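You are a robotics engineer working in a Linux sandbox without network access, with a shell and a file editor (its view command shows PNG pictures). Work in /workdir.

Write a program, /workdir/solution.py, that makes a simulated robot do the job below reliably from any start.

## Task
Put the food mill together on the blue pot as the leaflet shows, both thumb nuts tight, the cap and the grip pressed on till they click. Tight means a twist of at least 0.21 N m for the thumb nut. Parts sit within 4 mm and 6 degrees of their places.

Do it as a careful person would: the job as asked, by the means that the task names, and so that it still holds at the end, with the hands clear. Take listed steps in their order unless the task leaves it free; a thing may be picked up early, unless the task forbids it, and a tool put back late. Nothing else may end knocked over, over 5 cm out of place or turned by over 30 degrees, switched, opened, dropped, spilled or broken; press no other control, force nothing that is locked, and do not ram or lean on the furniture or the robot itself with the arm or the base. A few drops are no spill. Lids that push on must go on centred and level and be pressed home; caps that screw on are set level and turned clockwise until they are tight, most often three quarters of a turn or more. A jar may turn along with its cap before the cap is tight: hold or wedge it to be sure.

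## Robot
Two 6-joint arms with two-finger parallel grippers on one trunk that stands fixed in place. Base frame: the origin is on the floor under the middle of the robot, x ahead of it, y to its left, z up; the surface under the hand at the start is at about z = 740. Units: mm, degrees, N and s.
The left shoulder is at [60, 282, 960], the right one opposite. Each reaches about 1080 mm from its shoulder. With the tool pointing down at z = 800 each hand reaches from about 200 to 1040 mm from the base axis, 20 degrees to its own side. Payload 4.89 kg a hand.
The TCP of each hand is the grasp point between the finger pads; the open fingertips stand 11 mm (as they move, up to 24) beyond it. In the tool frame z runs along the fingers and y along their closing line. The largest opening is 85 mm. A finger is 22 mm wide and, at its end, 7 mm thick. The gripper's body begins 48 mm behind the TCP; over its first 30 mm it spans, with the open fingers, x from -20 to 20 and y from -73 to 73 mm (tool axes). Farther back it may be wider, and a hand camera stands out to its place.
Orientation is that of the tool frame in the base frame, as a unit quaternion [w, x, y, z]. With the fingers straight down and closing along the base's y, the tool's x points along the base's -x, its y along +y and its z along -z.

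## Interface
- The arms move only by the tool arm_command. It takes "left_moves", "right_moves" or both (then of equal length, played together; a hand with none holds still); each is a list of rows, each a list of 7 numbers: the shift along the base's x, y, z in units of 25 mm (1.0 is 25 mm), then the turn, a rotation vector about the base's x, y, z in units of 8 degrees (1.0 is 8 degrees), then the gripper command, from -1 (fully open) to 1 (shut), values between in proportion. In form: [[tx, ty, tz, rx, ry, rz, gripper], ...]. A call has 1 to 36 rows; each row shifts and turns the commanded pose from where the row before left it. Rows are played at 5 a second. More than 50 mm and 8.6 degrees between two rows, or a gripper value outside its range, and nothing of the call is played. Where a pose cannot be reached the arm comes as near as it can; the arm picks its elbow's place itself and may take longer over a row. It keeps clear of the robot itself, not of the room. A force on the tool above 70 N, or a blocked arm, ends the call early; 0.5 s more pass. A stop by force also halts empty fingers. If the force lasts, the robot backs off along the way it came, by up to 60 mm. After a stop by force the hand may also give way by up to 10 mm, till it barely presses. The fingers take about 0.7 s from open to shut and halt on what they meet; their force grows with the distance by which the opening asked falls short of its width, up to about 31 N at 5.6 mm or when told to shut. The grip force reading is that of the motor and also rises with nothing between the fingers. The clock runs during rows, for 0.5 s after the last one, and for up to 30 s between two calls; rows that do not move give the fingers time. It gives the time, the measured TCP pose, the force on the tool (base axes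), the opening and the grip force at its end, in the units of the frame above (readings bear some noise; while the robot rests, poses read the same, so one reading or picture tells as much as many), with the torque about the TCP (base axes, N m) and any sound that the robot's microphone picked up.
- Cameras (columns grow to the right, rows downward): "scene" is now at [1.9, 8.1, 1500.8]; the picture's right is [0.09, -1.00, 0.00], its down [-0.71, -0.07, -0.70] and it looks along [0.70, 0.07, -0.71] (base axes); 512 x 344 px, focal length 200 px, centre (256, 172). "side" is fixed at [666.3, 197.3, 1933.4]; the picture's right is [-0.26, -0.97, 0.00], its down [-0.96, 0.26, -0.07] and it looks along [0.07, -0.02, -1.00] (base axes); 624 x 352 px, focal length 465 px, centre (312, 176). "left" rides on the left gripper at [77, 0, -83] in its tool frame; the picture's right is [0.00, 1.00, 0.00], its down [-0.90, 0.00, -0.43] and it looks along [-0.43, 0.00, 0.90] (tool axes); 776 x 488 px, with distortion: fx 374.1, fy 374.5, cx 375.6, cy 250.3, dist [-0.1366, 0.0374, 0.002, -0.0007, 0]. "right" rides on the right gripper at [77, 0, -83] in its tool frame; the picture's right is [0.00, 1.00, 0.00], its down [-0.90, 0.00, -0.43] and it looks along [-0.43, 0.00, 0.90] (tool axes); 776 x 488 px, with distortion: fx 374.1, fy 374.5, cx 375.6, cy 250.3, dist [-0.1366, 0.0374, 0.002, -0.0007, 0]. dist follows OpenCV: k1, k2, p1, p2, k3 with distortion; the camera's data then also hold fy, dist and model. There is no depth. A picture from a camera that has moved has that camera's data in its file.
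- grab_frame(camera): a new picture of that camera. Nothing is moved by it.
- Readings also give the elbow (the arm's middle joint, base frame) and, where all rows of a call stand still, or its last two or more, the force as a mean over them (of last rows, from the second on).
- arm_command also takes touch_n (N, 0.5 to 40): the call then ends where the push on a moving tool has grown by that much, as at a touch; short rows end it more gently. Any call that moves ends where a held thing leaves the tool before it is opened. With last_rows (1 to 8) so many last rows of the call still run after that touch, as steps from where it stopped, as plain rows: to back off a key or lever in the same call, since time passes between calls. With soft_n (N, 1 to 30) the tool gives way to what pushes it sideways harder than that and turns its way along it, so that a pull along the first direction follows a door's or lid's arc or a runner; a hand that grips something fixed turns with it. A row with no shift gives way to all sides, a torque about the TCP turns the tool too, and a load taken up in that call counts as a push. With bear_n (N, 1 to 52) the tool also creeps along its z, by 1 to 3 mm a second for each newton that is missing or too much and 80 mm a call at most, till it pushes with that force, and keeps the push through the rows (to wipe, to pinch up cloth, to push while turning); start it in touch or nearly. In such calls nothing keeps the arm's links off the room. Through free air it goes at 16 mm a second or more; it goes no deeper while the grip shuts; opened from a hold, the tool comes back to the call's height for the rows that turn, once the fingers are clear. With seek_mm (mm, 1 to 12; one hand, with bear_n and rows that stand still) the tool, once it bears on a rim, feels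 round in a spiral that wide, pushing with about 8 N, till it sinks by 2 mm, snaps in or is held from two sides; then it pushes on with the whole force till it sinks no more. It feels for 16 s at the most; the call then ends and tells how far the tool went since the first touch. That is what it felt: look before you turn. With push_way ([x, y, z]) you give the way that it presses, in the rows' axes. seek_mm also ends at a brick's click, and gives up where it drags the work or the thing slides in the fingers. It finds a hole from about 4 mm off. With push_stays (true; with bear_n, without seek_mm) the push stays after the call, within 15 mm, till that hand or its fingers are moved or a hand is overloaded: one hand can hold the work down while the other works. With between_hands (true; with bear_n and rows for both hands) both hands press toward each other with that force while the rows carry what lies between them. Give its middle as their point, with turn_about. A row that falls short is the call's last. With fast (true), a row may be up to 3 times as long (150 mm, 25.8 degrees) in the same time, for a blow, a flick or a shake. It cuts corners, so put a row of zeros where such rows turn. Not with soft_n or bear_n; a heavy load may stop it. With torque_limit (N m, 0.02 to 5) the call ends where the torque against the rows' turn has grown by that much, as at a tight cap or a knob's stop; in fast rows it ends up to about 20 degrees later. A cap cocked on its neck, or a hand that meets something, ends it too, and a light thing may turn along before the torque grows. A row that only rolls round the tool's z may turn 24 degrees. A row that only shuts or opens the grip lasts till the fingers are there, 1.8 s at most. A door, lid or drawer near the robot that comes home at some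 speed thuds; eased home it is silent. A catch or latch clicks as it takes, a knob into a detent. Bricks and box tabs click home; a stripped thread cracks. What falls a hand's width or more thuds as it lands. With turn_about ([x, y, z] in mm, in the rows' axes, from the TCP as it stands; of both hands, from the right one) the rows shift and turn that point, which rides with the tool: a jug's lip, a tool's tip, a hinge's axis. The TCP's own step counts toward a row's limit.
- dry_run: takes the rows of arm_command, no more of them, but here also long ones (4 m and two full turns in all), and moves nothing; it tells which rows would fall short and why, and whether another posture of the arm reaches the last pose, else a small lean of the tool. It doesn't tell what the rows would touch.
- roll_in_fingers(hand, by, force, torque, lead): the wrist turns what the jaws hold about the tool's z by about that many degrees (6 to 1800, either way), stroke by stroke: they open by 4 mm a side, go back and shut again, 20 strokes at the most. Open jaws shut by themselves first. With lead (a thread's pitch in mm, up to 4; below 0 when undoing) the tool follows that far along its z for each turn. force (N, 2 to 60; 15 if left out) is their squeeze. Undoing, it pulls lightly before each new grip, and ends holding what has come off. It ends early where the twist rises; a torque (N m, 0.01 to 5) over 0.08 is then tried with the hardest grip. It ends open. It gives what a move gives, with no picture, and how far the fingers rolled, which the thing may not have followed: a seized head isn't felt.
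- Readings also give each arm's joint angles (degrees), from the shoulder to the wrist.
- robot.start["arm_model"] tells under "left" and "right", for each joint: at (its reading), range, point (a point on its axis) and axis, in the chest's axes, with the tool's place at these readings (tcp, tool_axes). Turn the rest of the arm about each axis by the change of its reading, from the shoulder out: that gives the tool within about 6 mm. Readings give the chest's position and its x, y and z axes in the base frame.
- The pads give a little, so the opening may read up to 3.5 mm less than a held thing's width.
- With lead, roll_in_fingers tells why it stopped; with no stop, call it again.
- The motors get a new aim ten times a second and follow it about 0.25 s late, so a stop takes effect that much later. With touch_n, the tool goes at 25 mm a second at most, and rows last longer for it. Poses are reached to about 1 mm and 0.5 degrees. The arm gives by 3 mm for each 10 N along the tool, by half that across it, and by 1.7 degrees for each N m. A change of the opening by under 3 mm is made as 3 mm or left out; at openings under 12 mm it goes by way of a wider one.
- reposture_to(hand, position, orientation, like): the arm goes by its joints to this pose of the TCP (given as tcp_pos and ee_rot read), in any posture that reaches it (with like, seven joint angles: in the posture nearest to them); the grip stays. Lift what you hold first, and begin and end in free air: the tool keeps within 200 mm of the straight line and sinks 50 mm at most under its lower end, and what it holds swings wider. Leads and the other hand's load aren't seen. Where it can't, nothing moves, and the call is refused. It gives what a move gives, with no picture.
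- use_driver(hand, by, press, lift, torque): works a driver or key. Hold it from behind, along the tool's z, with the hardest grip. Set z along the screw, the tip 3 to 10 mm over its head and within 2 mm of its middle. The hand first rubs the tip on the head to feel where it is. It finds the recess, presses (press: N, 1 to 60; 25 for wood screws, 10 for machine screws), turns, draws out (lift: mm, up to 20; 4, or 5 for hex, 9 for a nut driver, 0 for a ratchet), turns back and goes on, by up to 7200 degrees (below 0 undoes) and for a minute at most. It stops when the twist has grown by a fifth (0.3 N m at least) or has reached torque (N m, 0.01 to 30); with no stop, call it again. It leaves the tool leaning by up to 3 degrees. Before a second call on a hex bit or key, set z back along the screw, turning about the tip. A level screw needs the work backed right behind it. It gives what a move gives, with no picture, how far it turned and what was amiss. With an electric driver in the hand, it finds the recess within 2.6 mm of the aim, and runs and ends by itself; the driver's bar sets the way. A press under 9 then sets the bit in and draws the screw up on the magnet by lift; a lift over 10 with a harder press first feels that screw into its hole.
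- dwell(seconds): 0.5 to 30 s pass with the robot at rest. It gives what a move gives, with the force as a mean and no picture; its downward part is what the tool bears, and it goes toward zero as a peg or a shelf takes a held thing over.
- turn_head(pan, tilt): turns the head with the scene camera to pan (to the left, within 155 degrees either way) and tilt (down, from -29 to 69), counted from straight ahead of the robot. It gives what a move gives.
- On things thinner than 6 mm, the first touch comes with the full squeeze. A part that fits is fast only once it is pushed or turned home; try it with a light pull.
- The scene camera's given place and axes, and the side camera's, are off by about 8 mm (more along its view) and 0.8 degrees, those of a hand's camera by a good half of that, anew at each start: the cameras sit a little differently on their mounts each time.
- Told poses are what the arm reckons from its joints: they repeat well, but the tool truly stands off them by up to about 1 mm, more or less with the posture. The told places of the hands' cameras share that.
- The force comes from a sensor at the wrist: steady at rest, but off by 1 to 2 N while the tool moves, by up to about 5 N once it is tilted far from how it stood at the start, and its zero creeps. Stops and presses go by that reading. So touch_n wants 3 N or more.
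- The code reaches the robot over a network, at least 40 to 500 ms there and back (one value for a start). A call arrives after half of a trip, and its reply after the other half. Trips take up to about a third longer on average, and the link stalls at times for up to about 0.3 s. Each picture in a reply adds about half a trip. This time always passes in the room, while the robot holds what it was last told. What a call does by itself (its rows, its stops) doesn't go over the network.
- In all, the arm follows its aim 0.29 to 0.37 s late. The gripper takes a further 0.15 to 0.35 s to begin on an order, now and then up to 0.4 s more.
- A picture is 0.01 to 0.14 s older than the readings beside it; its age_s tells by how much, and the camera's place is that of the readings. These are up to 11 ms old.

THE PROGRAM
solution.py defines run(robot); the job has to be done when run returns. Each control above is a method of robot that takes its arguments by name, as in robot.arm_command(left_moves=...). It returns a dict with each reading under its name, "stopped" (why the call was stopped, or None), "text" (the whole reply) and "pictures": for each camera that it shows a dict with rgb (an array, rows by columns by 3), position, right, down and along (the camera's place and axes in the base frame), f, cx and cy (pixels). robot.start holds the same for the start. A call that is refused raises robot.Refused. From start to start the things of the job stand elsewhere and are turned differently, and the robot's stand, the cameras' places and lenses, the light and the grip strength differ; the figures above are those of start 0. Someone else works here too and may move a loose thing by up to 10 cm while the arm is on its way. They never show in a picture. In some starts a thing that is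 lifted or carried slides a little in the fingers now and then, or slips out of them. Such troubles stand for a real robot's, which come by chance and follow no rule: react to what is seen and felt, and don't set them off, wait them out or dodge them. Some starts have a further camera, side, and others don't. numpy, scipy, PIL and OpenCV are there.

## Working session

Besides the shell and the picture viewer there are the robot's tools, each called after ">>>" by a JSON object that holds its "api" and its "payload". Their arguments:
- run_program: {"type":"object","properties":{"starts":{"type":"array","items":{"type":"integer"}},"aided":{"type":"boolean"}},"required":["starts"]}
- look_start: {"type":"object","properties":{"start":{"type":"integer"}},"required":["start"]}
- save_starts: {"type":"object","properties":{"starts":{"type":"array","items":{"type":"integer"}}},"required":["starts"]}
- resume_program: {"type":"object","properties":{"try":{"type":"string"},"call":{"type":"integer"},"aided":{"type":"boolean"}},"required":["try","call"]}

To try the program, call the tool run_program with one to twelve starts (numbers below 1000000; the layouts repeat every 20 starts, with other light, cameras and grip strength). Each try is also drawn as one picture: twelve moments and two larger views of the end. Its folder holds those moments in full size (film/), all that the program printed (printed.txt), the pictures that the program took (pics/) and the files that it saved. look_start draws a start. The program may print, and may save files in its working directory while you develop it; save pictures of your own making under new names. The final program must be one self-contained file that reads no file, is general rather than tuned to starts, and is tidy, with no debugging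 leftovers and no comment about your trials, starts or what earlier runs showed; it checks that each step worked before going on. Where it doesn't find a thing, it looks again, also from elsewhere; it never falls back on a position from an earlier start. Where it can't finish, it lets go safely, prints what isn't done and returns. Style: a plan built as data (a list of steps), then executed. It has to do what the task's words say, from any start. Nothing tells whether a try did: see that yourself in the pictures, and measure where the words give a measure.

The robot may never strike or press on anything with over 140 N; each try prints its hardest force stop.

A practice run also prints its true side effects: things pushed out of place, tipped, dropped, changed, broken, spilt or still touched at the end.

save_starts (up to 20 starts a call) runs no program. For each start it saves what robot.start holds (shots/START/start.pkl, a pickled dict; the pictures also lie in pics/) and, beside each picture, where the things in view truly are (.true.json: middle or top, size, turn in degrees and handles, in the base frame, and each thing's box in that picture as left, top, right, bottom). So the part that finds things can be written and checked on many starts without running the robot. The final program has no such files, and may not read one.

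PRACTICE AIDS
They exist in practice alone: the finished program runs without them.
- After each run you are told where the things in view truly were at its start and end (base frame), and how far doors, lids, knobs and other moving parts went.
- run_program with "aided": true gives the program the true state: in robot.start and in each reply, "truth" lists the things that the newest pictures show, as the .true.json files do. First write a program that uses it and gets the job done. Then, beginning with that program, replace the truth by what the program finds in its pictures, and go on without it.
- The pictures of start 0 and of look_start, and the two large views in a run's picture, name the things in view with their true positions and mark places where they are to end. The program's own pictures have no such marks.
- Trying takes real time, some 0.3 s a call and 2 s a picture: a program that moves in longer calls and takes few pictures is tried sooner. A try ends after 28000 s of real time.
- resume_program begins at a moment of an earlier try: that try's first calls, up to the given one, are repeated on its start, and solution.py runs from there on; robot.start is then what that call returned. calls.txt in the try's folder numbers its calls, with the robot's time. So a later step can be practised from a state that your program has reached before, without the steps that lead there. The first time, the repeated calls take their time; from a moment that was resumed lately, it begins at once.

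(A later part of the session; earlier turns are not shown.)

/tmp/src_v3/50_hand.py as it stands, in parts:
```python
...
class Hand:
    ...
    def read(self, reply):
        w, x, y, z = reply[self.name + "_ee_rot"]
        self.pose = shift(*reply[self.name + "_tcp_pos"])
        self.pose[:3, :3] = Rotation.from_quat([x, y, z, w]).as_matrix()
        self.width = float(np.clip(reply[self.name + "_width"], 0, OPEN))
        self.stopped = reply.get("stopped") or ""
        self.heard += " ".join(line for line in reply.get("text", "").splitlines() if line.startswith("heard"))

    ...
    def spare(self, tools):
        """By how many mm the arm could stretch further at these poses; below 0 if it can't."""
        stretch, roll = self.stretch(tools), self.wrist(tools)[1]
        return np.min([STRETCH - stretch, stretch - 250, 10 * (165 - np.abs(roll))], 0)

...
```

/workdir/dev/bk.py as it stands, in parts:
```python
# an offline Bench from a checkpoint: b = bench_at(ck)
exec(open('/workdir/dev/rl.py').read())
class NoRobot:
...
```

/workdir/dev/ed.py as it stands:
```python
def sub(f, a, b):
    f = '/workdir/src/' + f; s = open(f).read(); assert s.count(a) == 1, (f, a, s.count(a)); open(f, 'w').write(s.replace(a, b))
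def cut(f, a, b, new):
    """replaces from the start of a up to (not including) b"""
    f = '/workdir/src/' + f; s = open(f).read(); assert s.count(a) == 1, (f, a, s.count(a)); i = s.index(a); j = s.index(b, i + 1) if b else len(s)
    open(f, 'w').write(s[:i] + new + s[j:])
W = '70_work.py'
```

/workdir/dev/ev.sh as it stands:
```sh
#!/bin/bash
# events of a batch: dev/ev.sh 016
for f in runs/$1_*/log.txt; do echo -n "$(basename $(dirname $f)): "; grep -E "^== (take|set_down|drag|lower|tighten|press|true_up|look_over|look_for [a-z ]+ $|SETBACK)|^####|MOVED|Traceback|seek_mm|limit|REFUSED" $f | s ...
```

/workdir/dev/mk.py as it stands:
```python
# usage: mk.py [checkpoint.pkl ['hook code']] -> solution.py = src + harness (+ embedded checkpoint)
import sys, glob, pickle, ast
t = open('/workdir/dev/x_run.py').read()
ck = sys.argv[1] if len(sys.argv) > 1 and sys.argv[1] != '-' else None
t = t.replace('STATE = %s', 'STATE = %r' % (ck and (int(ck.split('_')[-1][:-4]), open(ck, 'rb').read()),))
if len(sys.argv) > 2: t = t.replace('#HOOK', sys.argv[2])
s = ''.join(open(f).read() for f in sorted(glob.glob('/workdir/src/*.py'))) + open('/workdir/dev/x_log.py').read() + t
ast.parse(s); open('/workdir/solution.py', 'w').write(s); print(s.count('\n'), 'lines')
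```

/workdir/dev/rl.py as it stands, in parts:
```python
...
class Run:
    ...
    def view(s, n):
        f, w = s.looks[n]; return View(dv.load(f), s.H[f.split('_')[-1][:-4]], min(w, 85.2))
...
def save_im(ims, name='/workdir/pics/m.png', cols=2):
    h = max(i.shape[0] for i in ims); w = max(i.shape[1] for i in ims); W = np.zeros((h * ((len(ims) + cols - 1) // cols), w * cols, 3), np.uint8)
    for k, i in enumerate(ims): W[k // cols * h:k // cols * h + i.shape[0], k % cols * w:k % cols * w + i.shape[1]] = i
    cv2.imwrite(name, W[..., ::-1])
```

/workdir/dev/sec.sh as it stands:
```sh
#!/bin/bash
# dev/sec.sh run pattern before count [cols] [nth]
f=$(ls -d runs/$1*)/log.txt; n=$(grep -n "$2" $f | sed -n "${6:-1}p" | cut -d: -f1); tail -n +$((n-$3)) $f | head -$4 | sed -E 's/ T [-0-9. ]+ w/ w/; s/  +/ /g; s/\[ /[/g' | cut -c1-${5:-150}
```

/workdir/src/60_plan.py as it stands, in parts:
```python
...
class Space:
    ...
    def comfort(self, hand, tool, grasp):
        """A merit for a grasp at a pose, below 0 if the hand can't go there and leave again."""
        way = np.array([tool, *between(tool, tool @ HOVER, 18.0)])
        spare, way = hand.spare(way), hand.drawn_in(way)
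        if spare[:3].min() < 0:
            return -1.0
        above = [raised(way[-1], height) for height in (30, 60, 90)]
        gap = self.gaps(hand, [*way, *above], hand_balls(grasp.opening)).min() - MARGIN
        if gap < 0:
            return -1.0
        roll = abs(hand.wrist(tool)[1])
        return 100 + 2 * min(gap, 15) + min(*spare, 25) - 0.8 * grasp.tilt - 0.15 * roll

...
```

```bash
cd /workdir; export OMP_NUM_THREADS=1 OPENBLAS_NUM_THREADS=1; cat > /tmp/e.py <<'E'
exec(open('/workdir/dev/ed.py').read())
P='60_plan.py'
sub(P,'''        if spare[:3].min() < 0:
''','''        if min(*spare[:3], *hand.spare(way)) < 0:
''')
E
python3 /tmp/e.py; python3 dev/simplan.py 'range(0,1)' 2>&1 | cut -c1-200 | tail -22; cat dev/simplan.py; python3 dev/mk.py -
```

```text
0: fir:L [0 0 0] bow:L dis:L swe:R swe:L spr:L col:L bar:L fir:L sec:L bar:L cra:L gri:L45 gri:L cap:L 20s
# offline planning test on the 20 layouts, with truth
exec(open('/workdir/dev/ld.py').read())
import time
class FakeRobot:
    def __init__(s,k): s.start=pickle.load(open(f'/workdir/shots/{k}/start.pkl','rb'))
def layout(k):
    T={}
    for f in glob.glob(f'/workdir/shots/{k}/pics/*.true.json'):
        for t in json.load(open(f))['things']:
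            n=NAMES.get(t['name'])
            if n is None: continue
            P=true_pose(t)
            if n=='nut': n='first nut' if 'first nut' not in T or apart(T['first nut'],P)<5 else 'second nut'
            if n=='pot' and heading(P)>0: P=P@turn(z=180)
            T[n]=P
    for f in RECS+RECS7:
        if int(f.split('start')[1].split('/')[0])%20==k: T['leaflet']=pickle.load(open(f.replace('rec.pkl','det.pkl'),'rb'))[1]['leaflet']
    return T
def bench(k,seed=0):
    b=Bench(FakeRobot(k)); T=layout(k); rng=np.random.default_rng(seed+k)
    for n,t in b.named.items(): t.pose=T[n]; t.lost=False
    g=b.named['grip']; c=apply(g.pose,[0,0,23]); g.pose=shift(*c[:2])@turn(z=rng.uniform(0,360))@shift(-23)@g.rests[0]
    b.table=pickle.load(open('/workdir/dev/tables.pkl','rb'))[k]
    for h in b.hands: h.aim=h.home
    return b
def fake(b,out):
    """Replaces the robot by bookkeeping."""
    def play(self,poses,opening=None,**o):
        self.opening=self.opening if opening is None else opening
        path=[self.aim,*poses]
        for p,q in zip(path,path[1:]):
            d=offset(p,q); assert np.linalg.norm(d[:3])<50 and np.linalg.norm(d[3:])<8.6,d
        if self.spare(np.array(poses)).min()<-7: out.append('REACH%.0f'%self.spare(np.array(poses)).min())
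        self.aim=self.pose=poses[-1]; self.width=self.opening or self.w
    Hand.play=play; Hand.look=lambda s:None
    Bench.confirm=lambda *a:None; Bench.look_for=lambda s,t:setattr(t,'lost',False); Bench.look_at_load=lambda *a:None
    def take(self,thing,hand,grasp):
        hand.w=grasp.width; out.append(thing.name[:3]+':'+hand.name[0].upper()+('%.0f'%grasp.tilt if grasp.tilt>1 else '')); TAKE(self,thing,hand,grasp)
    Bench.close_on=take
TAKE=Bench.close_on
if __name__=='__main__':
  for k in eval(sys.argv[1]):
    b=bench(k,int(sys.argv[2]) if len(sys.argv)>2 else 0); out=[f'{k}:']; fake(b,out); t0=time.time(); p0=b.named['pot'].pose
    try: b.make_room()
    except Setback as e: out.append('FAIL '+str(e))
    d=offset(p0,b.named['pot'].pose); out.append('[%.0f %.0f %.0f]'%(d[0],d[1],d[5]))
    for name in SEATS:
        t=b.named[name]; t1=time.time()
        if len(sys.argv)>3 and len(t.rests)>1:
            r=t.rests[min(int(sys.argv[3]),len(t.rests)-1)]; c=apply(t.pose,t.middle); P=turn(z=np.random.default_rng(k).uniform(0,360))@r; t.pose=shift(*(c-apply(P,t.middle))[:2])@P
        try:
            b.bring(t); b.left.move(b.seat(t)@inv(b.left.hold)); t.pose=b.seat(t); b.let_go(b.left)
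        except Setback as e:
            out.append('FAIL:'+name+('' if 'no way to bring' in str(e) else ' '+str(e))); t.pose=b.planned(b.pot.pose)[name]
            for h in b.hands: h.load=None; h.aim=h.home
        b.mill.append(t)
        try: b.circle(b.left,b.pot.pose,(-55,55),70)
        except Setback as e: out.append('INSP '+str(e))
        try:
            if t.kind=='nut': b.reach_for(t,b.left,b.best_grasp(t)); b.back_off(b.left)
            if name=='second nut': b.drag(b.named['bar'],shift(2,2),2.0)
            if name=='crank': t.pose=b.settled(t)
        except Setback as e: out.append('X '+str(e))
        if time.time()-t1>8: out.append('(%ds)'%(time.time()-t1))
    print(' '.join(out),'%ds'%(time.time()-t0),flush=True)
1860 lines
```

>>> {"api": "run_program", "payload": {"starts": [1020,1021,1022,1023,1024,1025,1026,1027,1028,1029,1033,1037], "aided": true}}

```text
start 1020: the program ran to its end; ended at 1425 s after 386 calls; force stops 0; side effects: none; picture: runs/017_start1020/film.png
truly, at the start (base frame, mm): blue enamel pot middle [799.0, 226.0, 783.0], turned -90.0 degrees; food mill bowl middle [873.0, 611.0, 790.0], turned 29.0 degrees; sieve disc middle [830.0, -1.0, 751.0], turned -82.0 degrees; spiral sweeper middle [827.0, -183.0, 798.0], turned -63.0 degrees; coil spring middle [574.0, 88.0, 754.0], turned 18.0 degrees; white collar middle [653.0, 494.0, 746.0], turned -92.0 degrees; cross bar middle [692.0, -80.0, 748.0], turned -82.0 degrees; red crank middle [592.0, -15.0, 758.0], turned 146.0 degrees; thumb nut middle [611.0, 275.0, 748.0], turned 115.0 degrees; thumb nut middle [628.0, 337.0, 748.0], turned -24.0 degrees; wooden grip middle [576.0, -175.0, 755.0], turned 13.0 degrees; red cap middle [558.0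, -102.0, 749.0], turned -36.0 degrees
truly, at the end (base frame, mm): blue enamel pot middle [798.0, 227.0, 783.0], turned -90.0 degrees; food mill bowl middle [754.0, 227.0, 840.0], turned -91.0 degrees; sieve disc middle [800.0, 226.0, 804.0], turned -51.0 degrees; spiral sweeper middle [800.0, 225.0, 854.0], turned -92.0 degrees; coil spring middle [801.0, 224.0, 843.0], turned 43.0 degrees; white collar middle [801.0, 225.0, 863.0], turned -106.0 degrees; cross bar middle [800.0, 225.0, 877.0], turned -91.0 degrees; red crank middle [800.0, 190.0, 902.0], turned -91.0 degrees; thumb nut middle [802.0, 336.0, 888.0], turned 148.0 degrees; thumb nut middle [798.0, 116.0, 888.0], turned -61.0 degrees; wooden grip middle [799.0, 154.0, 916.0], turned -130.0 degrees; red cap middle [800.0, 225.0, 911.0], turned 90.0 degrees

start 1021: the program ran to its end; ended at 1201 s after 338 calls; force stops 0; side effects: none; picture: runs/017_start1021/film.png
truly, at the start (base frame, mm): blue enamel pot middle [808.0, 198.0, 783.0], turned -88.0 degrees; food mill bowl middle [855.0, 571.0, 790.0], turned -172.0 degrees; sieve disc middle [882.0, -72.0, 751.0], turned -142.0 degrees; spiral sweeper middle [866.0, -238.0, 798.0], turned -102.0 degrees; coil spring middle [650.0, 100.0, 754.0], turned -107.0 degrees; white collar middle [595.0, 252.0, 746.0], turned 76.0 degrees; cross bar middle [646.0, -203.0, 748.0], turned -177.0 degrees; red crank middle [602.0, 13.0, 758.0], turned -123.0 degrees; thumb nut middle [690.0, 370.0, 748.0], turned -89.0 degrees; thumb nut middle [664.0, 306.0, 748.0], turned -157.0 degrees; wooden grip middle [547.0, -80.0, 755.0], turned -154.0 degrees; red cap middle [678.0, -4.0, 749.0], turned -143.0 degrees
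truly, at the end (base frame, mm): blue enamel pot middle [807.0, 198.0, 783.0], turned -91.0 degrees; food mill bowl middle [764.0, 199.0, 840.0], turned -93.0 degrees; sieve disc middle [810.0, 197.0, 804.0], turned -55.0 degrees; spiral sweeper middle [810.0, 197.0, 854.0], turned -90.0 degrees; coil spring middle [810.0, 197.0, 843.0], turned -68.0 degrees; white collar middle [810.0, 198.0, 863.0], turned 76.0 degrees; cross bar middle [811.0, 198.0, 877.0], turned 87.0 degrees; red crank middle [810.0, 162.0, 902.0], turned -90.0 degrees; thumb nut middle [815.0, 307.0, 888.0], turned -112.0 degrees; thumb nut middle [805.0, 87.0, 888.0], turned 144.0 degrees; wooden grip middle [810.0, 127.0, 917.0], turned -131.0 degrees; red cap middle [810.0, 197.0, 911.0], turned -115.0 degrees

start 1022: the program ran to its end; ended at 1102 s after 300 calls; force stops 0; side effects: none; picture: runs/017_start1022/film.png
truly, at the start (base frame, mm): blue enamel pot middle [796.0, 226.0, 783.0], turned -93.0 degrees; food mill bowl middle [849.0, 577.0, 790.0], turned -172.0 degrees; sieve disc middle [901.0, 3.0, 752.0], turned -77.0 degrees; spiral sweeper middle [845.0, -186.0, 798.0], turned 152.0 degrees; coil spring middle [594.0, 436.0, 754.0], turned 138.0 degrees; white collar middle [624.0, 236.0, 746.0], turned -173.0 degrees; cross bar middle [704.0, -50.0, 748.0], turned 83.0 degrees; red crank middle [582.0, -23.0, 758.0], turned -98.0 degrees; thumb nut middle [649.0, 362.0, 748.0], turned 88.0 degrees; thumb nut middle [629.0, 76.0, 748.0], turned -18.0 degrees; wooden grip middle [664.0, -244.0, 754.0], turned -50.0 degrees; red cap middle [636.0, -36.0, 749.0], turned -39.0 degrees
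truly, at the end (base frame, mm): blue enamel pot middle [798.0, 222.0, 783.0], turned -96.0 degrees; food mill bowl middle [753.0, 226.0, 840.0], turned -94.0 degrees; sieve disc middle [799.0, 223.0, 804.0], turned 38.0 degrees; spiral sweeper middle [799.0, 222.0, 854.0], turned -94.0 degrees; coil spring middle [797.0, 222.0, 843.0], turned 107.0 degrees; white collar middle [798.0, 223.0, 863.0], turned -177.0 degrees; cross bar middle [798.0, 223.0, 877.0], turned 85.0 degrees; red crank middle [796.0, 187.0, 902.0], turned -94.0 degrees; thumb nut middle [790.0, 113.0, 888.0], turned 25.0 degrees; thumb nut middle [806.0, 332.0, 888.0], turned -13.0 degrees; wooden grip middle [794.0, 152.0, 916.0], turned -35.0 degrees; red cap middle [799.0, 222.0, 911.0], turned -11.0 degrees

start 1023: the program ran to its end; ended at 1149 s after 342 calls; force stops 0; side effects: none; picture: runs/017_start1023/film.png
truly, at the start (base frame, mm): blue enamel pot middle [822.0, 210.0, 783.0], turned -93.0 degrees; food mill bowl middle [758.0, 574.0, 790.0], turned 178.0 degrees; sieve disc middle [861.0, -57.0, 752.0], turned -94.0 degrees; spiral sweeper middle [835.0, -268.0, 798.0], turned -139.0 degrees; coil spring middle [609.0, 338.0, 754.0], turned 91.0 degrees; white collar middle [578.0, 147.0, 746.0], turned 108.0 degrees; cross bar middle [705.0, -100.0, 748.0], turned -90.0 degrees; red crank middle [644.0, 165.0, 758.0], turned 109.0 degrees; thumb nut middle [687.0, 320.0, 748.0], turned 27.0 degrees; thumb nut middle [629.0, 267.0, 748.0], turned -38.0 degrees; wooden grip middle [614.0, -132.0, 754.0], turned 164.0 degrees; red cap middle [654.0, -13.0, 749.0], turned 131.0 degrees
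truly, at the end (base frame, mm): blue enamel pot middle [821.0, 210.0, 783.0], turned -92.0 degrees; food mill bowl middle [777.0, 213.0, 840.0], turned -93.0 degrees; sieve disc middle [823.0, 210.0, 804.0], turned 114.0 degrees; spiral sweeper middle [823.0, 209.0, 854.0], turned -91.0 degrees; coil spring middle [822.0, 209.0, 843.0], turned 91.0 degrees; white collar middle [822.0, 209.0, 863.0], turned 108.0 degrees; cross bar middle [823.0, 210.0, 877.0], turned -93.0 degrees; red crank middle [822.0, 174.0, 902.0], turned -91.0 degrees; thumb nut middle [828.0, 320.0, 888.0], turned 2.0 degrees; thumb nut middle [817.0, 100.0, 888.0], turned -65.0 degrees; wooden grip middle [822.0, 138.0, 916.0], turned -178.0 degrees; red cap middle [823.0, 209.0, 911.0], turned 162.0 degrees

start 1024: the program ran to its end; ended at 1309 s after 406 calls; force stops 0; side effects: none; picture: runs/017_start1024/film.png
truly, at the start (base frame, mm): blue enamel pot middle [888.0, 183.0, 783.0], turned 86.0 degrees; food mill bowl middle [778.0, 556.0, 790.0], turned 129.0 degrees; sieve disc middle [908.0, -54.0, 751.0], turned -2.0 degrees; spiral sweeper middle [893.0, -197.0, 798.0], turned -97.0 degrees; coil spring middle [735.0, 175.0, 754.0], turned 170.0 degrees; white collar middle [635.0, 158.0, 746.0], turned 180.0 degrees; cross bar middle [694.0, -180.0, 748.0], turned -63.0 degrees; red crank middle [691.0, 54.0, 758.0], turned 87.0 degrees; thumb nut middle [741.0, 260.0, 748.0], turned 81.0 degrees; thumb nut middle [580.0, -64.0, 748.0], turned -8.0 degrees; wooden grip middle [891.0, -370.0, 755.0], turned -66.0 degrees; red cap middle [623.0, 18.0, 749.0], turned 85.0 degrees
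truly, at the end (base frame, mm): blue enamel pot middle [878.0, 193.0, 783.0], turned 83.0 degrees; food mill bowl middle [835.0, 202.0, 840.0], turned -98.0 degrees; sieve disc middle [880.0, 196.0, 804.0], turned 81.0 degrees; spiral sweeper middle [880.0, 196.0, 854.0], turned -96.0 degrees; coil spring middle [881.0, 196.0, 843.0], turned 106.0 degrees; white collar middle [880.0, 196.0, 863.0], turned 174.0 degrees; cross bar middle [880.0, 195.0, 877.0], turned 82.0 degrees; red crank middle [877.0, 161.0, 902.0], turned -96.0 degrees; thumb nut middle [896.0, 304.0, 888.0], turned 57.0 degrees; thumb nut middle [865.0, 86.0, 888.0], turned -5.0 degrees; wooden grip middle [874.0, 125.0, 917.0], turned -156.0 degrees; red cap middle [881.0, 196.0, 911.0], turned 110.0 degrees
FAILED ('look_over',) the bar does not sit right

start 1025: the program ran to its end; ended at 966 s after 286 calls; force stops 0; side effects: none; picture: runs/017_start1025/film.png
truly, at the start (base frame, mm): blue enamel pot middle [850.0, 256.0, 783.0], turned -95.0 degrees; food mill bowl middle [942.0, 645.0, 790.0], turned -126.0 degrees; sieve disc middle [872.0, 11.0, 751.0], turned 18.0 degrees; spiral sweeper middle [889.0, -250.0, 798.0], turned 99.0 degrees; coil spring middle [639.0, 215.0, 754.0], turned -175.0 degrees; white collar middle [709.0, 349.0, 746.0], turned 10.0 degrees; cross bar middle [750.0, -37.0, 748.0], turned -88.0 degrees; red crank middle [657.0, -32.0, 758.0], turned 169.0 degrees; thumb nut middle [653.0, 478.0, 748.0], turned 150.0 degrees; thumb nut middle [658.0, 146.0, 748.0], turned 42.0 degrees; wooden grip middle [606.0, 87.0, 754.0], turned 171.0 degrees; red cap middle [707.0, -214.0, 749.0], turned -108.0 degrees
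truly, at the end (base frame, mm): blue enamel pot middle [850.0, 257.0, 783.0], turned -93.0 degrees; food mill bowl middle [807.0, 261.0, 840.0], turned -95.0 degrees; sieve disc middle [852.0, 258.0, 804.0], turned 41.0 degrees; spiral sweeper middle [853.0, 258.0, 854.0], turned -91.0 degrees; coil spring middle [852.0, 258.0, 843.0], turned -171.0 degrees; white collar middle [853.0, 258.0, 863.0], turned -23.0 degrees; cross bar middle [853.0, 257.0, 877.0], turned 85.0 degrees; red crank middle [853.0, 222.0, 902.0], turned -91.0 degrees; thumb nut middle [843.0, 148.0, 888.0], turned 89.0 degrees; thumb nut middle [862.0, 367.0, 888.0], turned 48.0 degrees; wooden grip middle [852.0, 187.0, 916.0], turned -156.0 degrees; red cap middle [853.0, 258.0, 911.0], turned -80.0 degrees

start 1026: the program ran to its end; ended at 1169 s after 336 calls; force stops 0; side effects: none; picture: runs/017_start1026/film.png
truly, at the start (base frame, mm): blue enamel pot middle [867.0, 147.0, 783.0], turned -78.0 degrees; food mill bowl middle [940.0, 512.0, 790.0], turned -174.0 degrees; sieve disc middle [904.0, -154.0, 751.0], turned 61.0 degrees; spiral sweeper middle [923.0, -344.0, 798.0], turned 35.0 degrees; coil spring middle [718.0, 100.0, 754.0], turned -50.0 degrees; white collar middle [704.0, -3.0, 746.0], turned -94.0 degrees; cross bar middle [774.0, -157.0, 748.0], turned -88.0 degrees; red crank middle [682.0, -114.0, 758.0], turned -9.0 degrees; thumb nut middle [648.0, 134.0, 748.0], turned -83.0 degrees; thumb nut middle [630.0, 68.0, 748.0], turned 98.0 degrees; wooden grip middle [737.0, -324.0, 754.0], turned -118.0 degrees; red cap middle [622.0, 348.0, 749.0], turned -47.0 degrees
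truly, at the end (base frame, mm): blue enamel pot middle [848.0, 157.0, 783.0], turned -88.0 degrees; food mill bowl middle [804.0, 156.0, 840.0], turned -89.0 degrees; sieve disc middle [849.0, 158.0, 804.0], turned 32.0 degrees; spiral sweeper middle [849.0, 158.0, 854.0], turned -89.0 degrees; coil spring middle [849.0, 160.0, 843.0], turned -108.0 degrees; white collar middle [849.0, 159.0, 863.0], turned -92.0 degrees; cross bar middle [848.0, 158.0, 877.0], turned -89.0 degrees; red crank middle [850.0, 123.0, 902.0], turned -90.0 degrees; thumb nut middle [852.0, 47.0, 888.0], turned -98.0 degrees; thumb nut middle [847.0, 267.0, 888.0], turned 71.0 degrees; wooden grip middle [850.0, 88.0, 916.0], turned -141.0 degrees; red cap middle [849.0, 158.0, 911.0], turned -77.0 degrees

start 1027: the program ran to its end; ended at 1069 s after 314 calls; force stops 0; side effects: none; picture: runs/017_start1027/film.png
truly, at the start (base frame, mm): blue enamel pot middle [791.0, 257.0, 783.0], turned -90.0 degrees; food mill bowl middle [893.0, 602.0, 790.0], turned -41.0 degrees; sieve disc middle [807.0, 39.0, 752.0], turned -93.0 degrees; spiral sweeper middle [814.0, -201.0, 798.0], turned 11.0 degrees; coil spring middle [666.0, 290.0, 754.0], turned 180.0 degrees; white collar middle [641.0, 346.0, 746.0], turned 15.0 degrees; cross bar middle [686.0, -48.0, 748.0], turned -101.0 degrees; red crank middle [593.0, -136.0, 758.0], turned 90.0 degrees; thumb nut middle [604.0, 257.0, 748.0], turned 101.0 degrees; thumb nut middle [588.0, -33.0, 748.0], turned 157.0 degrees; wooden grip middle [645.0, 143.0, 754.0], turned -166.0 degrees; red cap middle [781.0, -100.0, 749.0], turned 16.0 degrees
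truly, at the end (base frame, mm): blue enamel pot middle [790.0, 257.0, 783.0], turned -90.0 degrees; food mill bowl middle [745.0, 258.0, 840.0], turned -91.0 degrees; sieve disc middle [791.0, 258.0, 804.0], turned -68.0 degrees; spiral sweeper middle [791.0, 257.0, 854.0], turned -91.0 degrees; coil spring middle [789.0, 257.0, 843.0], turned 178.0 degrees; white collar middle [791.0, 257.0, 863.0], turned -17.0 degrees; cross bar middle [791.0, 257.0, 877.0], turned -91.0 degrees; red crank middle [790.0, 221.0, 902.0], turned -91.0 degrees; thumb nut middle [789.0, 147.0, 888.0], turned 60.0 degrees; thumb nut middle [792.0, 367.0, 888.0], turned 169.0 degrees; wooden grip middle [790.0, 186.0, 916.0], turned -157.0 degrees; red cap middle [791.0, 257.0, 911.0], turned 44.0 degrees

start 1028: the program ran to its end; ended at 1313 s after 395 calls; force stops 0; side effects: none; picture: runs/017_start1028/film.png
truly, at the start (base frame, mm): blue enamel pot middle [908.0, 145.0, 783.0], turned -91.0 degrees; food mill bowl middle [913.0, 504.0, 790.0], turned 55.0 degrees; sieve disc middle [1003.0, -77.0, 752.0], turned -90.0 degrees; spiral sweeper middle [976.0, -234.0, 798.0], turned 65.0 degrees; coil spring middle [700.0, 159.0, 754.0], turned -97.0 degrees; white collar middle [777.0, 184.0, 746.0], turned 125.0 degrees; cross bar middle [737.0, -95.0, 748.0], turned -80.0 degrees; red crank middle [660.0, 86.0, 758.0], turned 92.0 degrees; thumb nut middle [736.0, 251.0, 748.0], turned -117.0 degrees; thumb nut middle [655.0, -109.0, 748.0], turned -2.0 degrees; wooden grip middle [758.0, 63.0, 754.0], turned -109.0 degrees; red cap middle [832.0, -146.0, 749.0], turned 51.0 degrees
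truly, at the end (base frame, mm): blue enamel pot middle [879.0, 174.0, 783.0], turned -106.0 degrees; food mill bowl middle [837.0, 186.0, 840.0], turned -107.0 degrees; sieve disc middle [881.0, 174.0, 804.0], turned -103.0 degrees; spiral sweeper middle [880.0, 174.0, 854.0], turned -106.0 degrees; coil spring middle [879.0, 173.0, 843.0], turned -150.0 degrees; white collar middle [881.0, 173.0, 863.0], turned 160.0 degrees; cross bar middle [880.0, 173.0, 877.0], turned 73.0 degrees; red crank middle [871.0, 140.0, 902.0], turned -106.0 degrees; thumb nut middle [848.0, 68.0, 888.0], turned -80.0 degrees; thumb nut middle [913.0, 278.0, 888.0], turned 25.0 degrees; wooden grip middle [861.0, 106.0, 917.0], turned -164.0 degrees; red cap middle [880.0, 174.0, 911.0], turned 64.0 degrees

start 1029: the program ran to its end; ended at 1140 s after 324 calls; force stops 0; side effects: none; picture: runs/017_start1029/film.png
truly, at the start (base frame, mm): blue enamel pot middle [796.0, 279.0, 783.0], turned -86.0 degrees; food mill bowl middle [852.0, 630.0, 790.0], turned 42.0 degrees; sieve disc middle [821.0, 59.0, 752.0], turned -92.0 degrees; spiral sweeper middle [828.0, -212.0, 798.0], turned -75.0 degrees; coil spring middle [680.0, 108.0, 754.0], turned -162.0 degrees; white collar middle [641.0, 248.0, 746.0], turned 56.0 degrees; cross bar middle [591.0, -61.0, 748.0], turned 94.0 degrees; red crank middle [789.0, -54.0, 758.0], turned 152.0 degrees; thumb nut middle [648.0, 320.0, 748.0], turned -154.0 degrees; thumb nut middle [660.0, 159.0, 748.0], turned -166.0 degrees; wooden grip middle [928.0, -43.0, 755.0], turned 34.0 degrees; red cap middle [585.0, 314.0, 749.0], turned -19.0 degrees
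truly, at the end (base frame, mm): blue enamel pot middle [795.0, 279.0, 783.0], turned -86.0 degrees; food mill bowl middle [751.0, 275.0, 840.0], turned -86.0 degrees; sieve disc middle [796.0, 278.0, 804.0], turned -86.0 degrees; spiral sweeper middle [796.0, 277.0, 854.0], turned -84.0 degrees; coil spring middle [796.0, 277.0, 843.0], turned -125.0 degrees; white collar middle [795.0, 277.0, 863.0], turned 95.0 degrees; cross bar middle [796.0, 278.0, 877.0], turned 94.0 degrees; red crank middle [799.0, 242.0, 902.0], turned -85.0 degrees; thumb nut middle [804.0, 168.0, 888.0], turned 156.0 degrees; thumb nut middle [789.0, 388.0, 888.0], turned -143.0 degrees; wooden grip middle [802.0, 207.0, 916.0], turned -176.0 degrees; red cap middle [796.0, 277.0, 911.0], turned -13.0 degrees

start 1033: the program ran to its end; ended at 1161 s after 280 calls; force stops 0; side effects: none; picture: runs/017_start1033/film.png
truly, at the start (base frame, mm): blue enamel pot middle [796.0, 301.0, 783.0], turned -96.0 degrees; food mill bowl middle [836.0, 639.0, 790.0], turned 167.0 degrees; sieve disc middle [863.0, 51.0, 752.0], turned -104.0 degrees; spiral sweeper middle [886.0, -120.0, 798.0], turned -12.0 degrees; coil spring middle [576.0, 381.0, 754.0], turned 133.0 degrees; white collar middle [659.0, 205.0, 746.0], turned 22.0 degrees; cross bar middle [694.0, 0.0, 748.0], turned -78.0 degrees; red crank middle [580.0, 44.0, 758.0], turned 0.0 degrees; thumb nut middle [641.0, 498.0, 748.0], turned 21.0 degrees; thumb nut middle [619.0, -92.0, 748.0], turned 8.0 degrees; wooden grip middle [590.0, 215.0, 754.0], turned -74.0 degrees; red cap middle [665.0, 411.0, 749.0], turned 10.0 degrees
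truly, at the end (base frame, mm): blue enamel pot middle [798.0, 294.0, 783.0], turned -99.0 degrees; food mill bowl middle [755.0, 302.0, 840.0], turned -100.0 degrees; sieve disc middle [799.0, 295.0, 804.0], turned -85.0 degrees; spiral sweeper middle [800.0, 295.0, 854.0], turned -99.0 degrees; coil spring middle [801.0, 295.0, 843.0], turned 124.0 degrees; white collar middle [800.0, 294.0, 863.0], turned 43.0 degrees; cross bar middle [800.0, 295.0, 877.0], turned 80.0 degrees; red crank middle [794.0, 260.0, 902.0], turned -99.0 degrees; thumb nut middle [780.0, 186.0, 888.0], turned -45.0 degrees; thumb nut middle [820.0, 402.0, 888.0], turned 38.0 degrees; wooden grip middle [789.0, 225.0, 917.0], turned 143.0 degrees; red cap middle [800.0, 295.0, 911.0], turned 1.0 degrees

start 1037: the program ran to its end; ended at 1179 s after 345 calls; force stops 0; side effects: none; picture: runs/017_start1037/film.png
truly, at the start (base frame, mm): blue enamel pot middle [900.0, 149.0, 783.0], turned 86.0 degrees; food mill bowl middle [929.0, 485.0, 790.0], turned -91.0 degrees; sieve disc middle [910.0, -77.0, 752.0], turned -92.0 degrees; spiral sweeper middle [932.0, -228.0, 798.0], turned 0.0 degrees; coil spring middle [733.0, 399.0, 754.0], turned 123.0 degrees; white collar middle [759.0, -35.0, 746.0], turned 102.0 degrees; cross bar middle [774.0, -211.0, 748.0], turned 99.0 degrees; red crank middle [658.0, -42.0, 758.0], turned 102.0 degrees; thumb nut middle [725.0, 158.0, 748.0], turned 12.0 degrees; thumb nut middle [671.0, 139.0, 748.0], turned 13.0 degrees; wooden grip middle [744.0, 57.0, 755.0], turned 50.0 degrees; red cap middle [721.0, 210.0, 749.0], turned -86.0 degrees
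truly, at the end (base frame, mm): blue enamel pot middle [868.0, 164.0, 783.0], turned 75.0 degrees; food mill bowl middle [825.0, 176.0, 840.0], turned -106.0 degrees; sieve disc middle [869.0, 165.0, 804.0], turned -81.0 degrees; spiral sweeper middle [868.0, 165.0, 854.0], turned -105.0 degrees; coil spring middle [869.0, 165.0, 843.0], turned 107.0 degrees; white collar middle [869.0, 165.0, 863.0], turned 118.0 degrees; cross bar middle [868.0, 164.0, 877.0], turned -106.0 degrees; red crank middle [859.0, 131.0, 902.0], turned -105.0 degrees; thumb nut middle [899.0, 270.0, 888.0], turned 5.0 degrees; thumb nut middle [839.0, 58.0, 888.0], turned -52.0 degrees; wooden grip middle [850.0, 97.0, 917.0], turned -168.0 degrees; red cap middle [869.0, 165.0, 911.0], turned -101.0 degrees
```

```bash
cd /workdir; sed -i 's/|true_up|look_over|/|true_up|turn_straight|look_over|/; s/s\/== true_up.\*\/U\/;/s\/== true_up.*\/U\/; s\/== turn_straight.*\/S\/;/' dev/ev.sh; dev/ev.sh 017 330; grep -c "heard: snap" runs/017*/log.txt | tr '\n' ' '; grep -h "heard" runs/017*/log.txt | sed -E 's/.*heard/heard/' | sort | uniq -c; dev/sec.sh 017_start1024 "== look_over" 0 12 170
```

```text
017_start1020: n1 v bow L dis L swe v swe L spr L col L bar L seek n1 L T n2 L T U drag S cra L gri45 v gri L P cap L [cap has shifted in the fingers] v ? cap45 v cap L seek seek seek [cap does not go on] v ? cap L seek seek seek [cap does not go on] v ? cap45 v cap55 v cap L P O #### DONE 

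017_start1021: bow L dis v dis L swe [sweeper GONE] ? swe v swe [sweeper SLIP] ? swe L spr L col L bar L n1 L seek T n2 L seek T U drag drag S cra [crank SLIP] ? cra L gri45 v gri L P cap L P O #### DONE 

017_start1022: col v bow L dis15 v dis L swe v swe L spr L col L bar L n1 L T n2 L seek T U drag S cra L gri45 v [grip SLIP] ? gri L P cap L P O #### DONE 

017_start1023: n2 v cra v bow L dis v dis L swe v swe L spr L col L bar L n1 L seek T n2 L T U drag S cra L gri45 v gri L P cap L P O [bar does not sit right] O [bar does not sit right] O [bar does not sit right] O [bar does not sit right] O [bar does not sit right] O [bar does not sit right] O [bar does not sit right] O [bar does not sit righ

017_start1024: dis15 v spr v n1 v drag ? spr v drag ? bow L dis L swe v swe [sweeper GONE] ? swe L spr L col L bar L [bar does not sit right] bar L seek n1 L T n2 L T U drag S cra L gri45 v gri L P cap L P O [bar does not sit right] O [bar does not sit right] O [bar does not sit right] O [bar does not sit right] O [bar does not sit right] O [b

017_start1025: bow [bowl SLIP] ? bow L dis L swe v swe L spr L seek col L bar L n1 L T n2 L T U drag S cra L gri45 v gri L P cap L P O #### DONE 

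017_start1026: spr v n2 v drag ? bow L dis v dis L swe v swe L spr L col L bar v bar L n1 L seek T n2 L seek T U drag S cra L gri49 v gri L P cap L P O #### DONE 

017_start1027: spr v n2 v bow L dis L swe35 v swe L spr L col L bar L n1 L T n2 L T U drag S drag cra [crank GONE] ? cra L gri45 v gri L P cap L P O #### DONE 

017_start1028: dis35 v col v n2 v gri45 v drag ? drag ? bow L dis L swe45 v swe L spr [fingers met something at the spring] spr [fingers met something at the spring] spr [fingers met something at the spring] spr [fingers met something at the spring] spr L col L bar L n1 L seek T n215 v n2 L seek T U drag S drag cra L gri L P cap v cap L P O ##

017_start1029: col [fingers missed the collar] col [collar GONE] ? col v n2 v cap v bow L dis L swe v swe L spr L col L bar L seek n1 L T n2 L T U drag S cra L gri45 v gri L P cap L P O #### DONE 

017_start1033: bow L dis L swe v swe L spr L col L bar L seek n1 L seek T n2 L seek T U drag S cra L gri45 v gri L P cap L P O #### DONE 

017_start1037: dis25 v n1 v gri59 v cap v drag ? n1 v bow L dis L swe v swe L spr L col L bar [fingers missed the bar] bar [bar GONE] ? bar L n1 L T n2 L T U drag S cra L gri L P cap L P O #### DONE 

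runs/017_start1020/log.txt:2 runs/017_start1021/log.txt:2 runs/017_start1022/log.txt:2 runs/017_start1023/log.txt:2 runs/017_start1024/log.txt:2 runs/017_start1025/log.txt:2 runs/017_start1026/log.txt:2 runs/017_start1027/log.txt:2 runs/017_start1028/log.txt:2 runs/017_start1029/log.txt:2 runs/017_start1033/log.txt:2 runs/017_start1037/log.txt:2      23 heard: snap
      1 heard: snap|row 18: TOUCH
== look_over 
365 t1221 l 8 [-41 56 -15] -> [837.7 252.3 981.6] F [-0.6 0.4 0.4] w 85.2 
366 look left cap[881.0, 196.0, 911.0] y110.0 t0
367 t1225 l 15 [1 -116 19] -> [840. 135.7 1000.4] F [-1.4 1.1 -0.3] w 85.2 
368 look left cap[881.0, 196.0, 911.0] y110.0 t0
 fit bowl (880.8 196.3 788.3 y-98.1 l0.0) moved [0.2 -0.2 -0.1 0. 0. 0. ] sup 0.86
 fit pot (879.2 194.5 739.9 y-97.7 l0.0) moved [0.2 -0.1 0. 0. 0. 0. ] sup 0.74
== sits bar 
 fit bar (882.5 195.6 864.8 y-97.8 l0.8) moved [1.7 -0.7 -3.5 0.2 -0.8 0.3] sup 0.88
 tint bar -0.22 0.37 -0.50 factor 0.18
== sits -> False
== SETBACK in look_over : the bar does not sit right
```

```bash
cd /workdir; export OMP_NUM_THREADS=1 OPENBLAS_NUM_THREADS=1; cat > /tmp/t.py <<'E'
exec(open('/workdir/dev/rl.py').read())
import sys
for d in sys.argv[1:]:
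    R=Run('runs/'+d); print(d); last=None; out=[]
    for n,T in R.truth.items():
        c={t['name']:t for t in T}
        try: p,b,s,bar=[c[k] for k in ('blue enamel pot','food mill bowl','sieve disc','cross bar')]
        except KeyError: continue
        if bar['centre'][2]>880 or bar['centre'][2]<870: continue
        row=(*(np.array(bar['centre'][:2])-p['centre'][:2]).astype(int).tolist(), int((b['yaw']-p['yaw']+90)%180-90))
        if row!=last: out.append('%s:%s'%(R.tag[n].replace('reach_for','rf').replace(' tilt 0','').replace('line_up','lu'),row)); last=row
    print('   ',' '.join(out))
E
python3 /tmp/t.py 017_start1021 017_start1024 017_start1025 017_start1020 017_start1033; dev/sec.sh 017_start1028 "take spring" 0 16 175 | grep -v "^ tint" | grep -v "^== reach_for";  dev/sec.sh 017_start1024 "lower bar" 0 24 175 | grep -v "^ tint" | grep -v "^== reach_for"
```

```text
017_start1021
    lu bar:(0, 1, -1) lu first nut:(1, -1, 1) rf first nut:(-1, 0, -2) lu second nut:(1, 0, -2) rf second nut:(-1, 0, -2) rf bar:(4, 0, -1) rf bar:(4, 0, -2)
017_start1024
    lu bar:(0, 1, -1) lu bar:(0, 0, -1) rf first nut:(-2, 1, -3) lu second nut:(-2, 2, -3) rf second nut:(-1, 0, -6) rf bar:(2, 0, -1) lu crank:(2, 2, -1)
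017_start1025
    lu bar:(1, 1, 1) rf first nut:(-2, 2, 0) rf second nut:(4, 1, -2) rf bar:(3, 0, -2)
017_start1020
    lu bar:(-1, 0, 0) rf first nut:(2, 0, 0) rf second nut:(-2, 1, 2) rf bar:(1, -2, -1) rf cap:(2, -2, -1)
017_start1033
    lu bar:(1, 1, 0) lu first nut:(0, -3, 1) rf first nut:(1, -2, 1) lu second nut:(2, 1, 0) rf second nut:(-3, 1, 1) rf bar:(2, 1, -1)
== take spring tilt 0
152 t412 l 13 [-141 38 -149] -> [698.9 157.2 853. ] F [0.6 -0.3 1.7] w 39.3 
153 look left spring[700.0, 159.0, 754.0] y-97.0 t0
 fit spring (701.2 160.0 740.0 y-0.0 l0.0) moved [1.3 0.6 0. 0. 0. -0.1] sup 0.70
154 t413 l 1 [1 1 -14] -> [700.4 159. 839.3] F [1. -0.5 0.7] w 39.3 
155 t417 l 12 [1 1 -58] touch_n=6 -> [701.4 159.5 783.9] F [0.8 0.3 1.2] w 39.3 row 12: TOUCH
== SETBACK in reach_for : the fingers met something at the spring
== recover 
156 t418 l 5 [0 0 70] -> [701.5 159.8 854.8] F [0.3 -0.2 -0.4] w 39.3 
== place spring 
== take spring tilt 0
157 t421 l 7 [0 1 -3] -> [701.8 160.2 850.8] F [0.2 -0.4 1.1] w 39.3 
158 look left spring[700.0, 159.0, 754.0] y-97.0 t0
== lower bar 
== line_up bar 
193 look left bar[879.0, 197.0, 934.0] y82.0 t0
 fit bar (879.5 197.9 925.3 y-98.1 l0.6) moved [0.4 0.9 -0.7 0.8 -0.2 -0.1] sup 0.75
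 fit bar (879.5 199.1 923.5 y-97.9 l0.3) moved [0.5 2.2 -2.5 -0.1 -0.1 0. ] sup 0.83
 fit bar (879.6 199.8 923.4 y-97.9 l0.4) moved [0.6 2.8 -2.7 -0.2 -0.1 0. ] sup 0.82
 fit bowl (878.4 194.3 789.0 y-97.6 l0.0) moved [0.6 -0.6 0.8 0. 0. 0. ] sup 0.95
== line_up -> (878.1 193.7 895.9 y-97.6 l179.2)
194 t502 l 2 [-1 -3 -6] touch_n=8 -> [878.1 192.5 946.4] F [-0.2 1.2 -0.3] w 24.0 
195 t508 l 27 [0 1 -53] touch_n=5 -> [878.3 192.3 895.9] F [-0.5 0.6 1.4] w 24.0 row 27: TOUCH
196 t510 l 3 [0 0 0] -> [878.3 192.3 895.8] F [-0.5 0.4 0.8] w 41.5 
197 t512 l 5 [0 1 70] -> [878.5 193.2 966.3] F [-0.6 0.8 0.9] w 41.5 
198 t516 l 20 [-40 59 34] -> [838.4 251.7 999.5] F [-0.5 1.1 0.6] w 85.2 
199 look left bar[878.0, 194.0, 877.0] y82.0 t0
200 t521 l 15 [1 -115 1] -> [838.5 137.2 1000.2] F [-0.5 0.6 0.7] w 85.2 
201 look left bar[878.0, 194.0, 877.0] y82.0 t0
 fit bowl (877.9 195.0 788.5 y-97.6 l0.0) moved [-0.5 0.7 -0.5 0. 0. 0. ] sup 0.87
 fit pot (879.2 194.7 739.9 y-97.7 l0.0) moved [0.3 -0.1 0. 0. 0. -0.1] sup 0.67
== sits bar 
 fit bar (880.2 194.9 864.7 y-97.5 l0.5) moved [2.3 -0.1 -3.8 0. -0.5 0.1] sup 0.80
== sits -> False
== sits bar 
 fit bar (880.2 194.9 864.7 y-97.5 l0.5) moved [2.3 -0.1 -3.8 0. -0.5 0.1] sup 0.80
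```

```bash
cd /workdir; dev/sec.sh 017_start1020 "take cap" 0 110 165 | grep -v "^ tint" | grep -v "^== reach_for" | grep -v "t[0-9]* l [0-9]* \[0 0 0\] ->" | sed -E 's/F \[[^]]*\]//'
```

```text
== take cap tilt 0
256 t980 l 22 [-242 -253 -193] -> [558.7 -102. 829.2]  w 42.5 
257 look left cap[558.0, -102.0, 749.0] y-36.0 t0
 fit cap (558.4 -100.6 740.0 y-0.3 l0.0) moved [-0.1 0.4 0. 0. 0. -0.6] sup 0.88
258 t981 l 1 [-1 0 -7] -> [557.5 -100.7 821.5]  w 42.5 
259 t984 l 11 [1 0 -55] touch_n=6 -> [558.6 -101. 766.9]  w 42.5 
261 t992 l 27 [241 327 192] -> [798.8 226.3 957.9]  w 18.1 
== lower cap 
== line_up cap 
262 look left cap[801.0, 227.0, 988.0] y-21.0 t13
 fit cap (799.6 227.2 931.5 y-89.5 l0.2) moved [0.4 -0. 0.5 -0. -0.1 -0. ] sup 0.17
 fit cap (799.5 227.2 938.4 y-89.5 l0.9) moved [0.3 -0. 7.4 0. -0.8 0. ] sup 0.32
 fit cap (798.5 227.2 939.5 y-89.5 l0.7) moved [-0.6 -0.1 8.5 0. -0.6 -0. ] sup 0.28
== SETBACK in line_up : the cap has shifted in the fingers
== recover 
== set_down 
263 t1000 l 29 [-241 -328 -136] -> [558.8 -101.2 822.2]  w 18.1 
264 t1002 l 10 [0 0 -48] touch_n=5 -> [559. -101.3 774.2]  w 18.1 
265 t1005 l 8 [0 0 -12] touch_n=4 -> [558.7 -101.5 762.1]  w 18.1 
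267 t1008 l 5 [0 0 70] -> [558.7 -101.6 832.3]  w 35.9 
== place cap 
== look_for cap 
268 t1016 l 32 [-58 571 268] -> [500.3 469.1 1101.3]  w 35.9 
269 t1020 r 16 [58 369 -100] -> [558.2 -100.3 1000.6]  w 85.1 
270 look right cap[557.0, -105.0, 751.0] y-44.0 t86
271 t1022 r 9 [1 -1 -1] -> [558.9 -101.1 999.7]  w 85.1 
272 look right cap[557.0, -105.0, 751.0] y-44.0 t86
273 t1025 r 9 [0 0 0] -> [558.8 -101.2 999.6]  w 85.1 
274 look right cap[557.0, -105.0, 751.0] y-44.0 t86
 sightings 0.54(560.6 -100.0 750.9 y-134.2 l90.0) 0.50(555.7 -105.3 740.0 y-0.0 l0.0) 0.49(555.4 -105.3 759.0 y179.7 l180.0)
== found {'cap': '(560.6 -100.0 750.9 y-134.2 l90.0)'} cpu 2
== take cap tilt 45
275 t1032 r 16 [-59 -369 100] -> [500. -471.5 1099.6]  w 85.1 
276 t1040 l 35 [8 -624 -283] -> [507.5 -155.2 817.5]  w 42.2 
277 look left cap[557.0, -105.0, 751.0] y-44.0 t86
 fit cap (561.4 -98.9 750.9 y-132.6 l90.0) moved [0.9 1.2 0. 0. -0. 1.6] sup 0.68
278 t1041 l 1 [9 7 -11] -> [516.3 -148.3 807.1]  w 42.2 
279 t1044 l 12 [27 30 -40] touch_n=6 -> [543.9 -118.1 766.9]  w 42.2 
== set_down 
281 t1052 l 23 [1 18 21] -> [544.5 -99.7 788.3]  w 20.4 
282 t1053 l 4 [0 0 -15] touch_n=5 -> [544.8 -99.4 773.1]  w 20.4 
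283 t1055 l 8 [0 0 -12] touch_n=4 -> [544.7 -99.5 768.7]  w 20.4 row 6: TOUCH
285 t1059 l 5 [-49 0 49] -> [495. -99.6 818.3]  w 38.5 
== take cap tilt 0
286 t1062 l 8 [66 0 18] -> [561.3 -99.6 836.4]  w 42.5 
287 look left cap[560.0, -100.0, 749.0] y113.0 t180
 fit cap (561.5 -99.5 740.0 y-0.9 l0.0) moved [1. 0.5 0. 0. 0. -0.9] sup 0.81
288 t1063 l 1 [0 0 -14] -> [560.5 -99.8 821.9]  w 42.5 
289 t1066 l 12 [1 0 -55] touch_n=6 -> [562.4 -100. 767.2]  w 42.5 
291 t1074 l 27 [237 326 192] -> [800.3 226. 958.7]  w 21.8 
== lower cap 
== line_up cap 
292 look left cap[798.0, 226.0, 941.0] y145.0 t179
 fit cap (800.7 226.9 931.5 y-89.0 l0.2) moved [-0. -0. 0.2 0. 0.1 0. ] sup 0.58
 fit cap (798.3 226.8 935.7 y-89.0 l0.9) moved [-2.3 -0.1 4.4 -0. -0.8 0. ] sup 0.94
 fit cap (798.2 226.8 935.8 y-89.0 l1.1) moved [-2.5 -0.1 4.6 0. -1. 0. ] sup 0.94
 fit bowl (799.8 227.2 788.6 y-91.0 l0.0) moved [-0.1 -0.5 0.5 0. 0. -0.1] sup 0.84
 fit sweeper (799.4 226.8 794.9 y-88.8 l0.2) moved [-0.1 -0.2 -0. -0. 0.1 0.6] sup 0.86
== line_up -> (801.9 226.5 922.5 y-178.9 l179.2)
293 t1077 l 4 [1 0 -18] touch_n=8 -> [801. 225.8 941.1]  w 21.8 
294 t1078 l 11 [1 1 -20] touch_n=5 -> [801.7 225.9 939.1]  w 21.8 row 5: TOUCH
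295 t1096 l 2 [0 0 0] bear_n=8 seek_mm=4 -> [802.2 225.6 939.2]  w 21.8 the left tool went since the first touch: [0.7, -0.2, 0.1]
296 t1097 l 10 [0 0 -18] touch_n=5 -> [802.4 225.3 939.2]  w 21.8 row 3: TOUCH
297 t1114 l 2 [0 0 0] bear_n=8 seek_mm=4 -> [803.5 225. 939.2]  w 21.8 the left tool went since the first touch: [0.8, -0.3, 0.0]
298 t1116 l 10 [0 0 -18] touch_n=5 -> [803.6 225. 939.2]  w 21.8 row 3: TOUCH
299 t1133 l 2 [0 0 0] bear_n=8 seek_mm=4 -> [804.3 224.7 939.4]  w 21.8 the left tool went since the first touch: [0.8, -0.3, 0.0]
== SETBACK in lower : the cap does not go on
== recover 
== set_down 
300 t1140 l 29 [-240 -326 -122] -> [564.1 -101. 813.2]  w 21.8 
301 t1143 l 10 [0 0 -48] touch_n=5 -> [564.3 -101.2 766.6]  w 21.8 row 10: TOUCH
303 t1147 l 5 [1 -1 70] -> [565.1 -101.8 836.3]  w 40.3 
== place cap 
== look_for cap 
304 t1154 l 31 [-65 572 259] -> [499.5 470.3 1095.3]  w 40.3 
305 t1158 r 16 [62 371 -100] -> [561.9 -100.2 999.7]  w 85.1 
306 look right cap[562.0, -100.0, 749.0] y116.0 t180
307 t1161 r 9 [0 0 0] -> [562. -100.5 1000. ]  w 85.1 
308 look right cap[562.0, -100.0, 749.0] y116.0 t180
309 t1164 r 9 [0 0 0] -> [561.7 -100.6 999.6]  w 85.1 
310 look right cap[562.0, -100.0, 749.0] y116.0 t180
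 sightings 0.81(561.9 -99.6 740.0 y-0.4 l0.0) 0.77(561.7 -99.6 759.0 y-180.0 l180.0) 0.52(555.3 -95.3 750.9 y-26.5 l90.0)
== found {'cap': '(561.9 -99.6 740.0 y-0.4 l0.0)'} cpu 2
== take cap tilt 0
311 t1170 r 16 [-61 -370 100] -> [499.7 -471.1 1099.5]  w 85.1 
312 t1177 l 32 [62 -570 -263] -> [561.9 -98.7 832.7]  w 43.3 
313 look left cap[562.0, -100.0, 749.0] y116.0 t180
 fit cap (563.1 -100.0 740.0 y0.0 l0.0) moved [1.2 -0.5 0. 0. 0. 0.4] sup 0.79
314 t1178 l 1 [1 -2 -10] -> [562. -100.6 821.9]  w 43.3 
315 t1182 l 12 [1 1 -55] touch_n=6 -> [563.7 -100.5 766.6]  w 43.3 
317 t1190 l 27 [236 326 192] -> [800.5 225.6 958.7]  w 21.8 
== lower cap 
== line_up cap 
318 look left cap[799.0, 225.0, 942.0] y147.0 t179
 fit cap (801.2 226.3 932.2 y-89.1 l0.5) moved [0.2 -0. 0.4 -0. 0.1 0. ] sup 0.58
```

```bash
cd /workdir; export OMP_NUM_THREADS=1 OPENBLAS_NUM_THREADS=1; grep -E "^(259|260|261|266|290|291) " runs/017_start1020/log.txt | cut -c1-170; for r in runs/017*; do grep -A8 "take cap tilt 0" $r/log.txt | grep -E "l 3 \[0 0 0\]" | tail -1 | sed -E 's/.*-> //; s/F.* w/w/' | tr '\n' ' ' ; grep -B1 "== lower cap" $r/log.txt | tail -2 | head -1 | sed -E 's/.* w/w/'; done; cat > /tmp/t.py <<'E'
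exec(open('/workdir/dev/rl.py').read())
R=Run('runs/017_start1020')
save_im([R.view(n).image.astype(np.uint8)[100:,150:620] for n in (262,292,277,287)])
E
python3 /tmp/t.py
```

```text
259 t984  l 11 [ 1  0 -55] touch_n=6 -> [ 558.6 -101.   766.9] F [ 0.6 -0.6  0. ] T 0.07 0.11 0.00 w 42.5 
260 t986  l 3 [0 0 0]  -> [ 558.6 -101.   766.8] F [ 0.1 -0.3  0. ] T 0.04 0.03 0.00 w 21.5 
261 t992  l 27 [241 327 192]  -> [798.8 226.3 957.9] F [ 0.2 -0.9 -0.1] T 0.13 0.06 0.01 w 18.1 
266 t1007  l 3 [0 0 0]  -> [ 558.7 -101.8  762.8] F [-0.1 -1.3  2.2] T 0.12 0.03 -0.01 w 35.9 
290 t1068  l 3 [0 0 0]  -> [ 562.3 -100.   767.1] F [ 0.6 -0.9  0.3] T 0.14 0.12 0.03 w 21.8 
291 t1074  l 27 [237 326 192]  -> [800.3 226.  958.7] F [ 0.3 -0.3  0. ] T 0.04 0.05 0.03 w 21.8 
[ 562.3 -100.   767.1] w 21.8  w 21.8 
[678.8  -3.4 767. ] w 21.6  w 21.6 
[634.4 -35.7 766.2] w 21.5  w 21.5 
[654.2 -13.4 766.9] w 21.6  w 21.6 
[623.   19.8 767.3] w 21.6  w 21.6 
[ 707.1 -214.1  767.2] w 21.6  w 21.6 
[622.2 347.1 766.6] w 21.8  w 21.8 
[779.  -99.4 767.1] w 22.0  w 22.0 
w 21.6 
[560.4 337.4 766.5] w 21.8  w 21.8 
[663.8 410.6 766.3] w 21.9  w 21.9 
[845.3 359.2 766.8] w 22.0  w 22.0 
```

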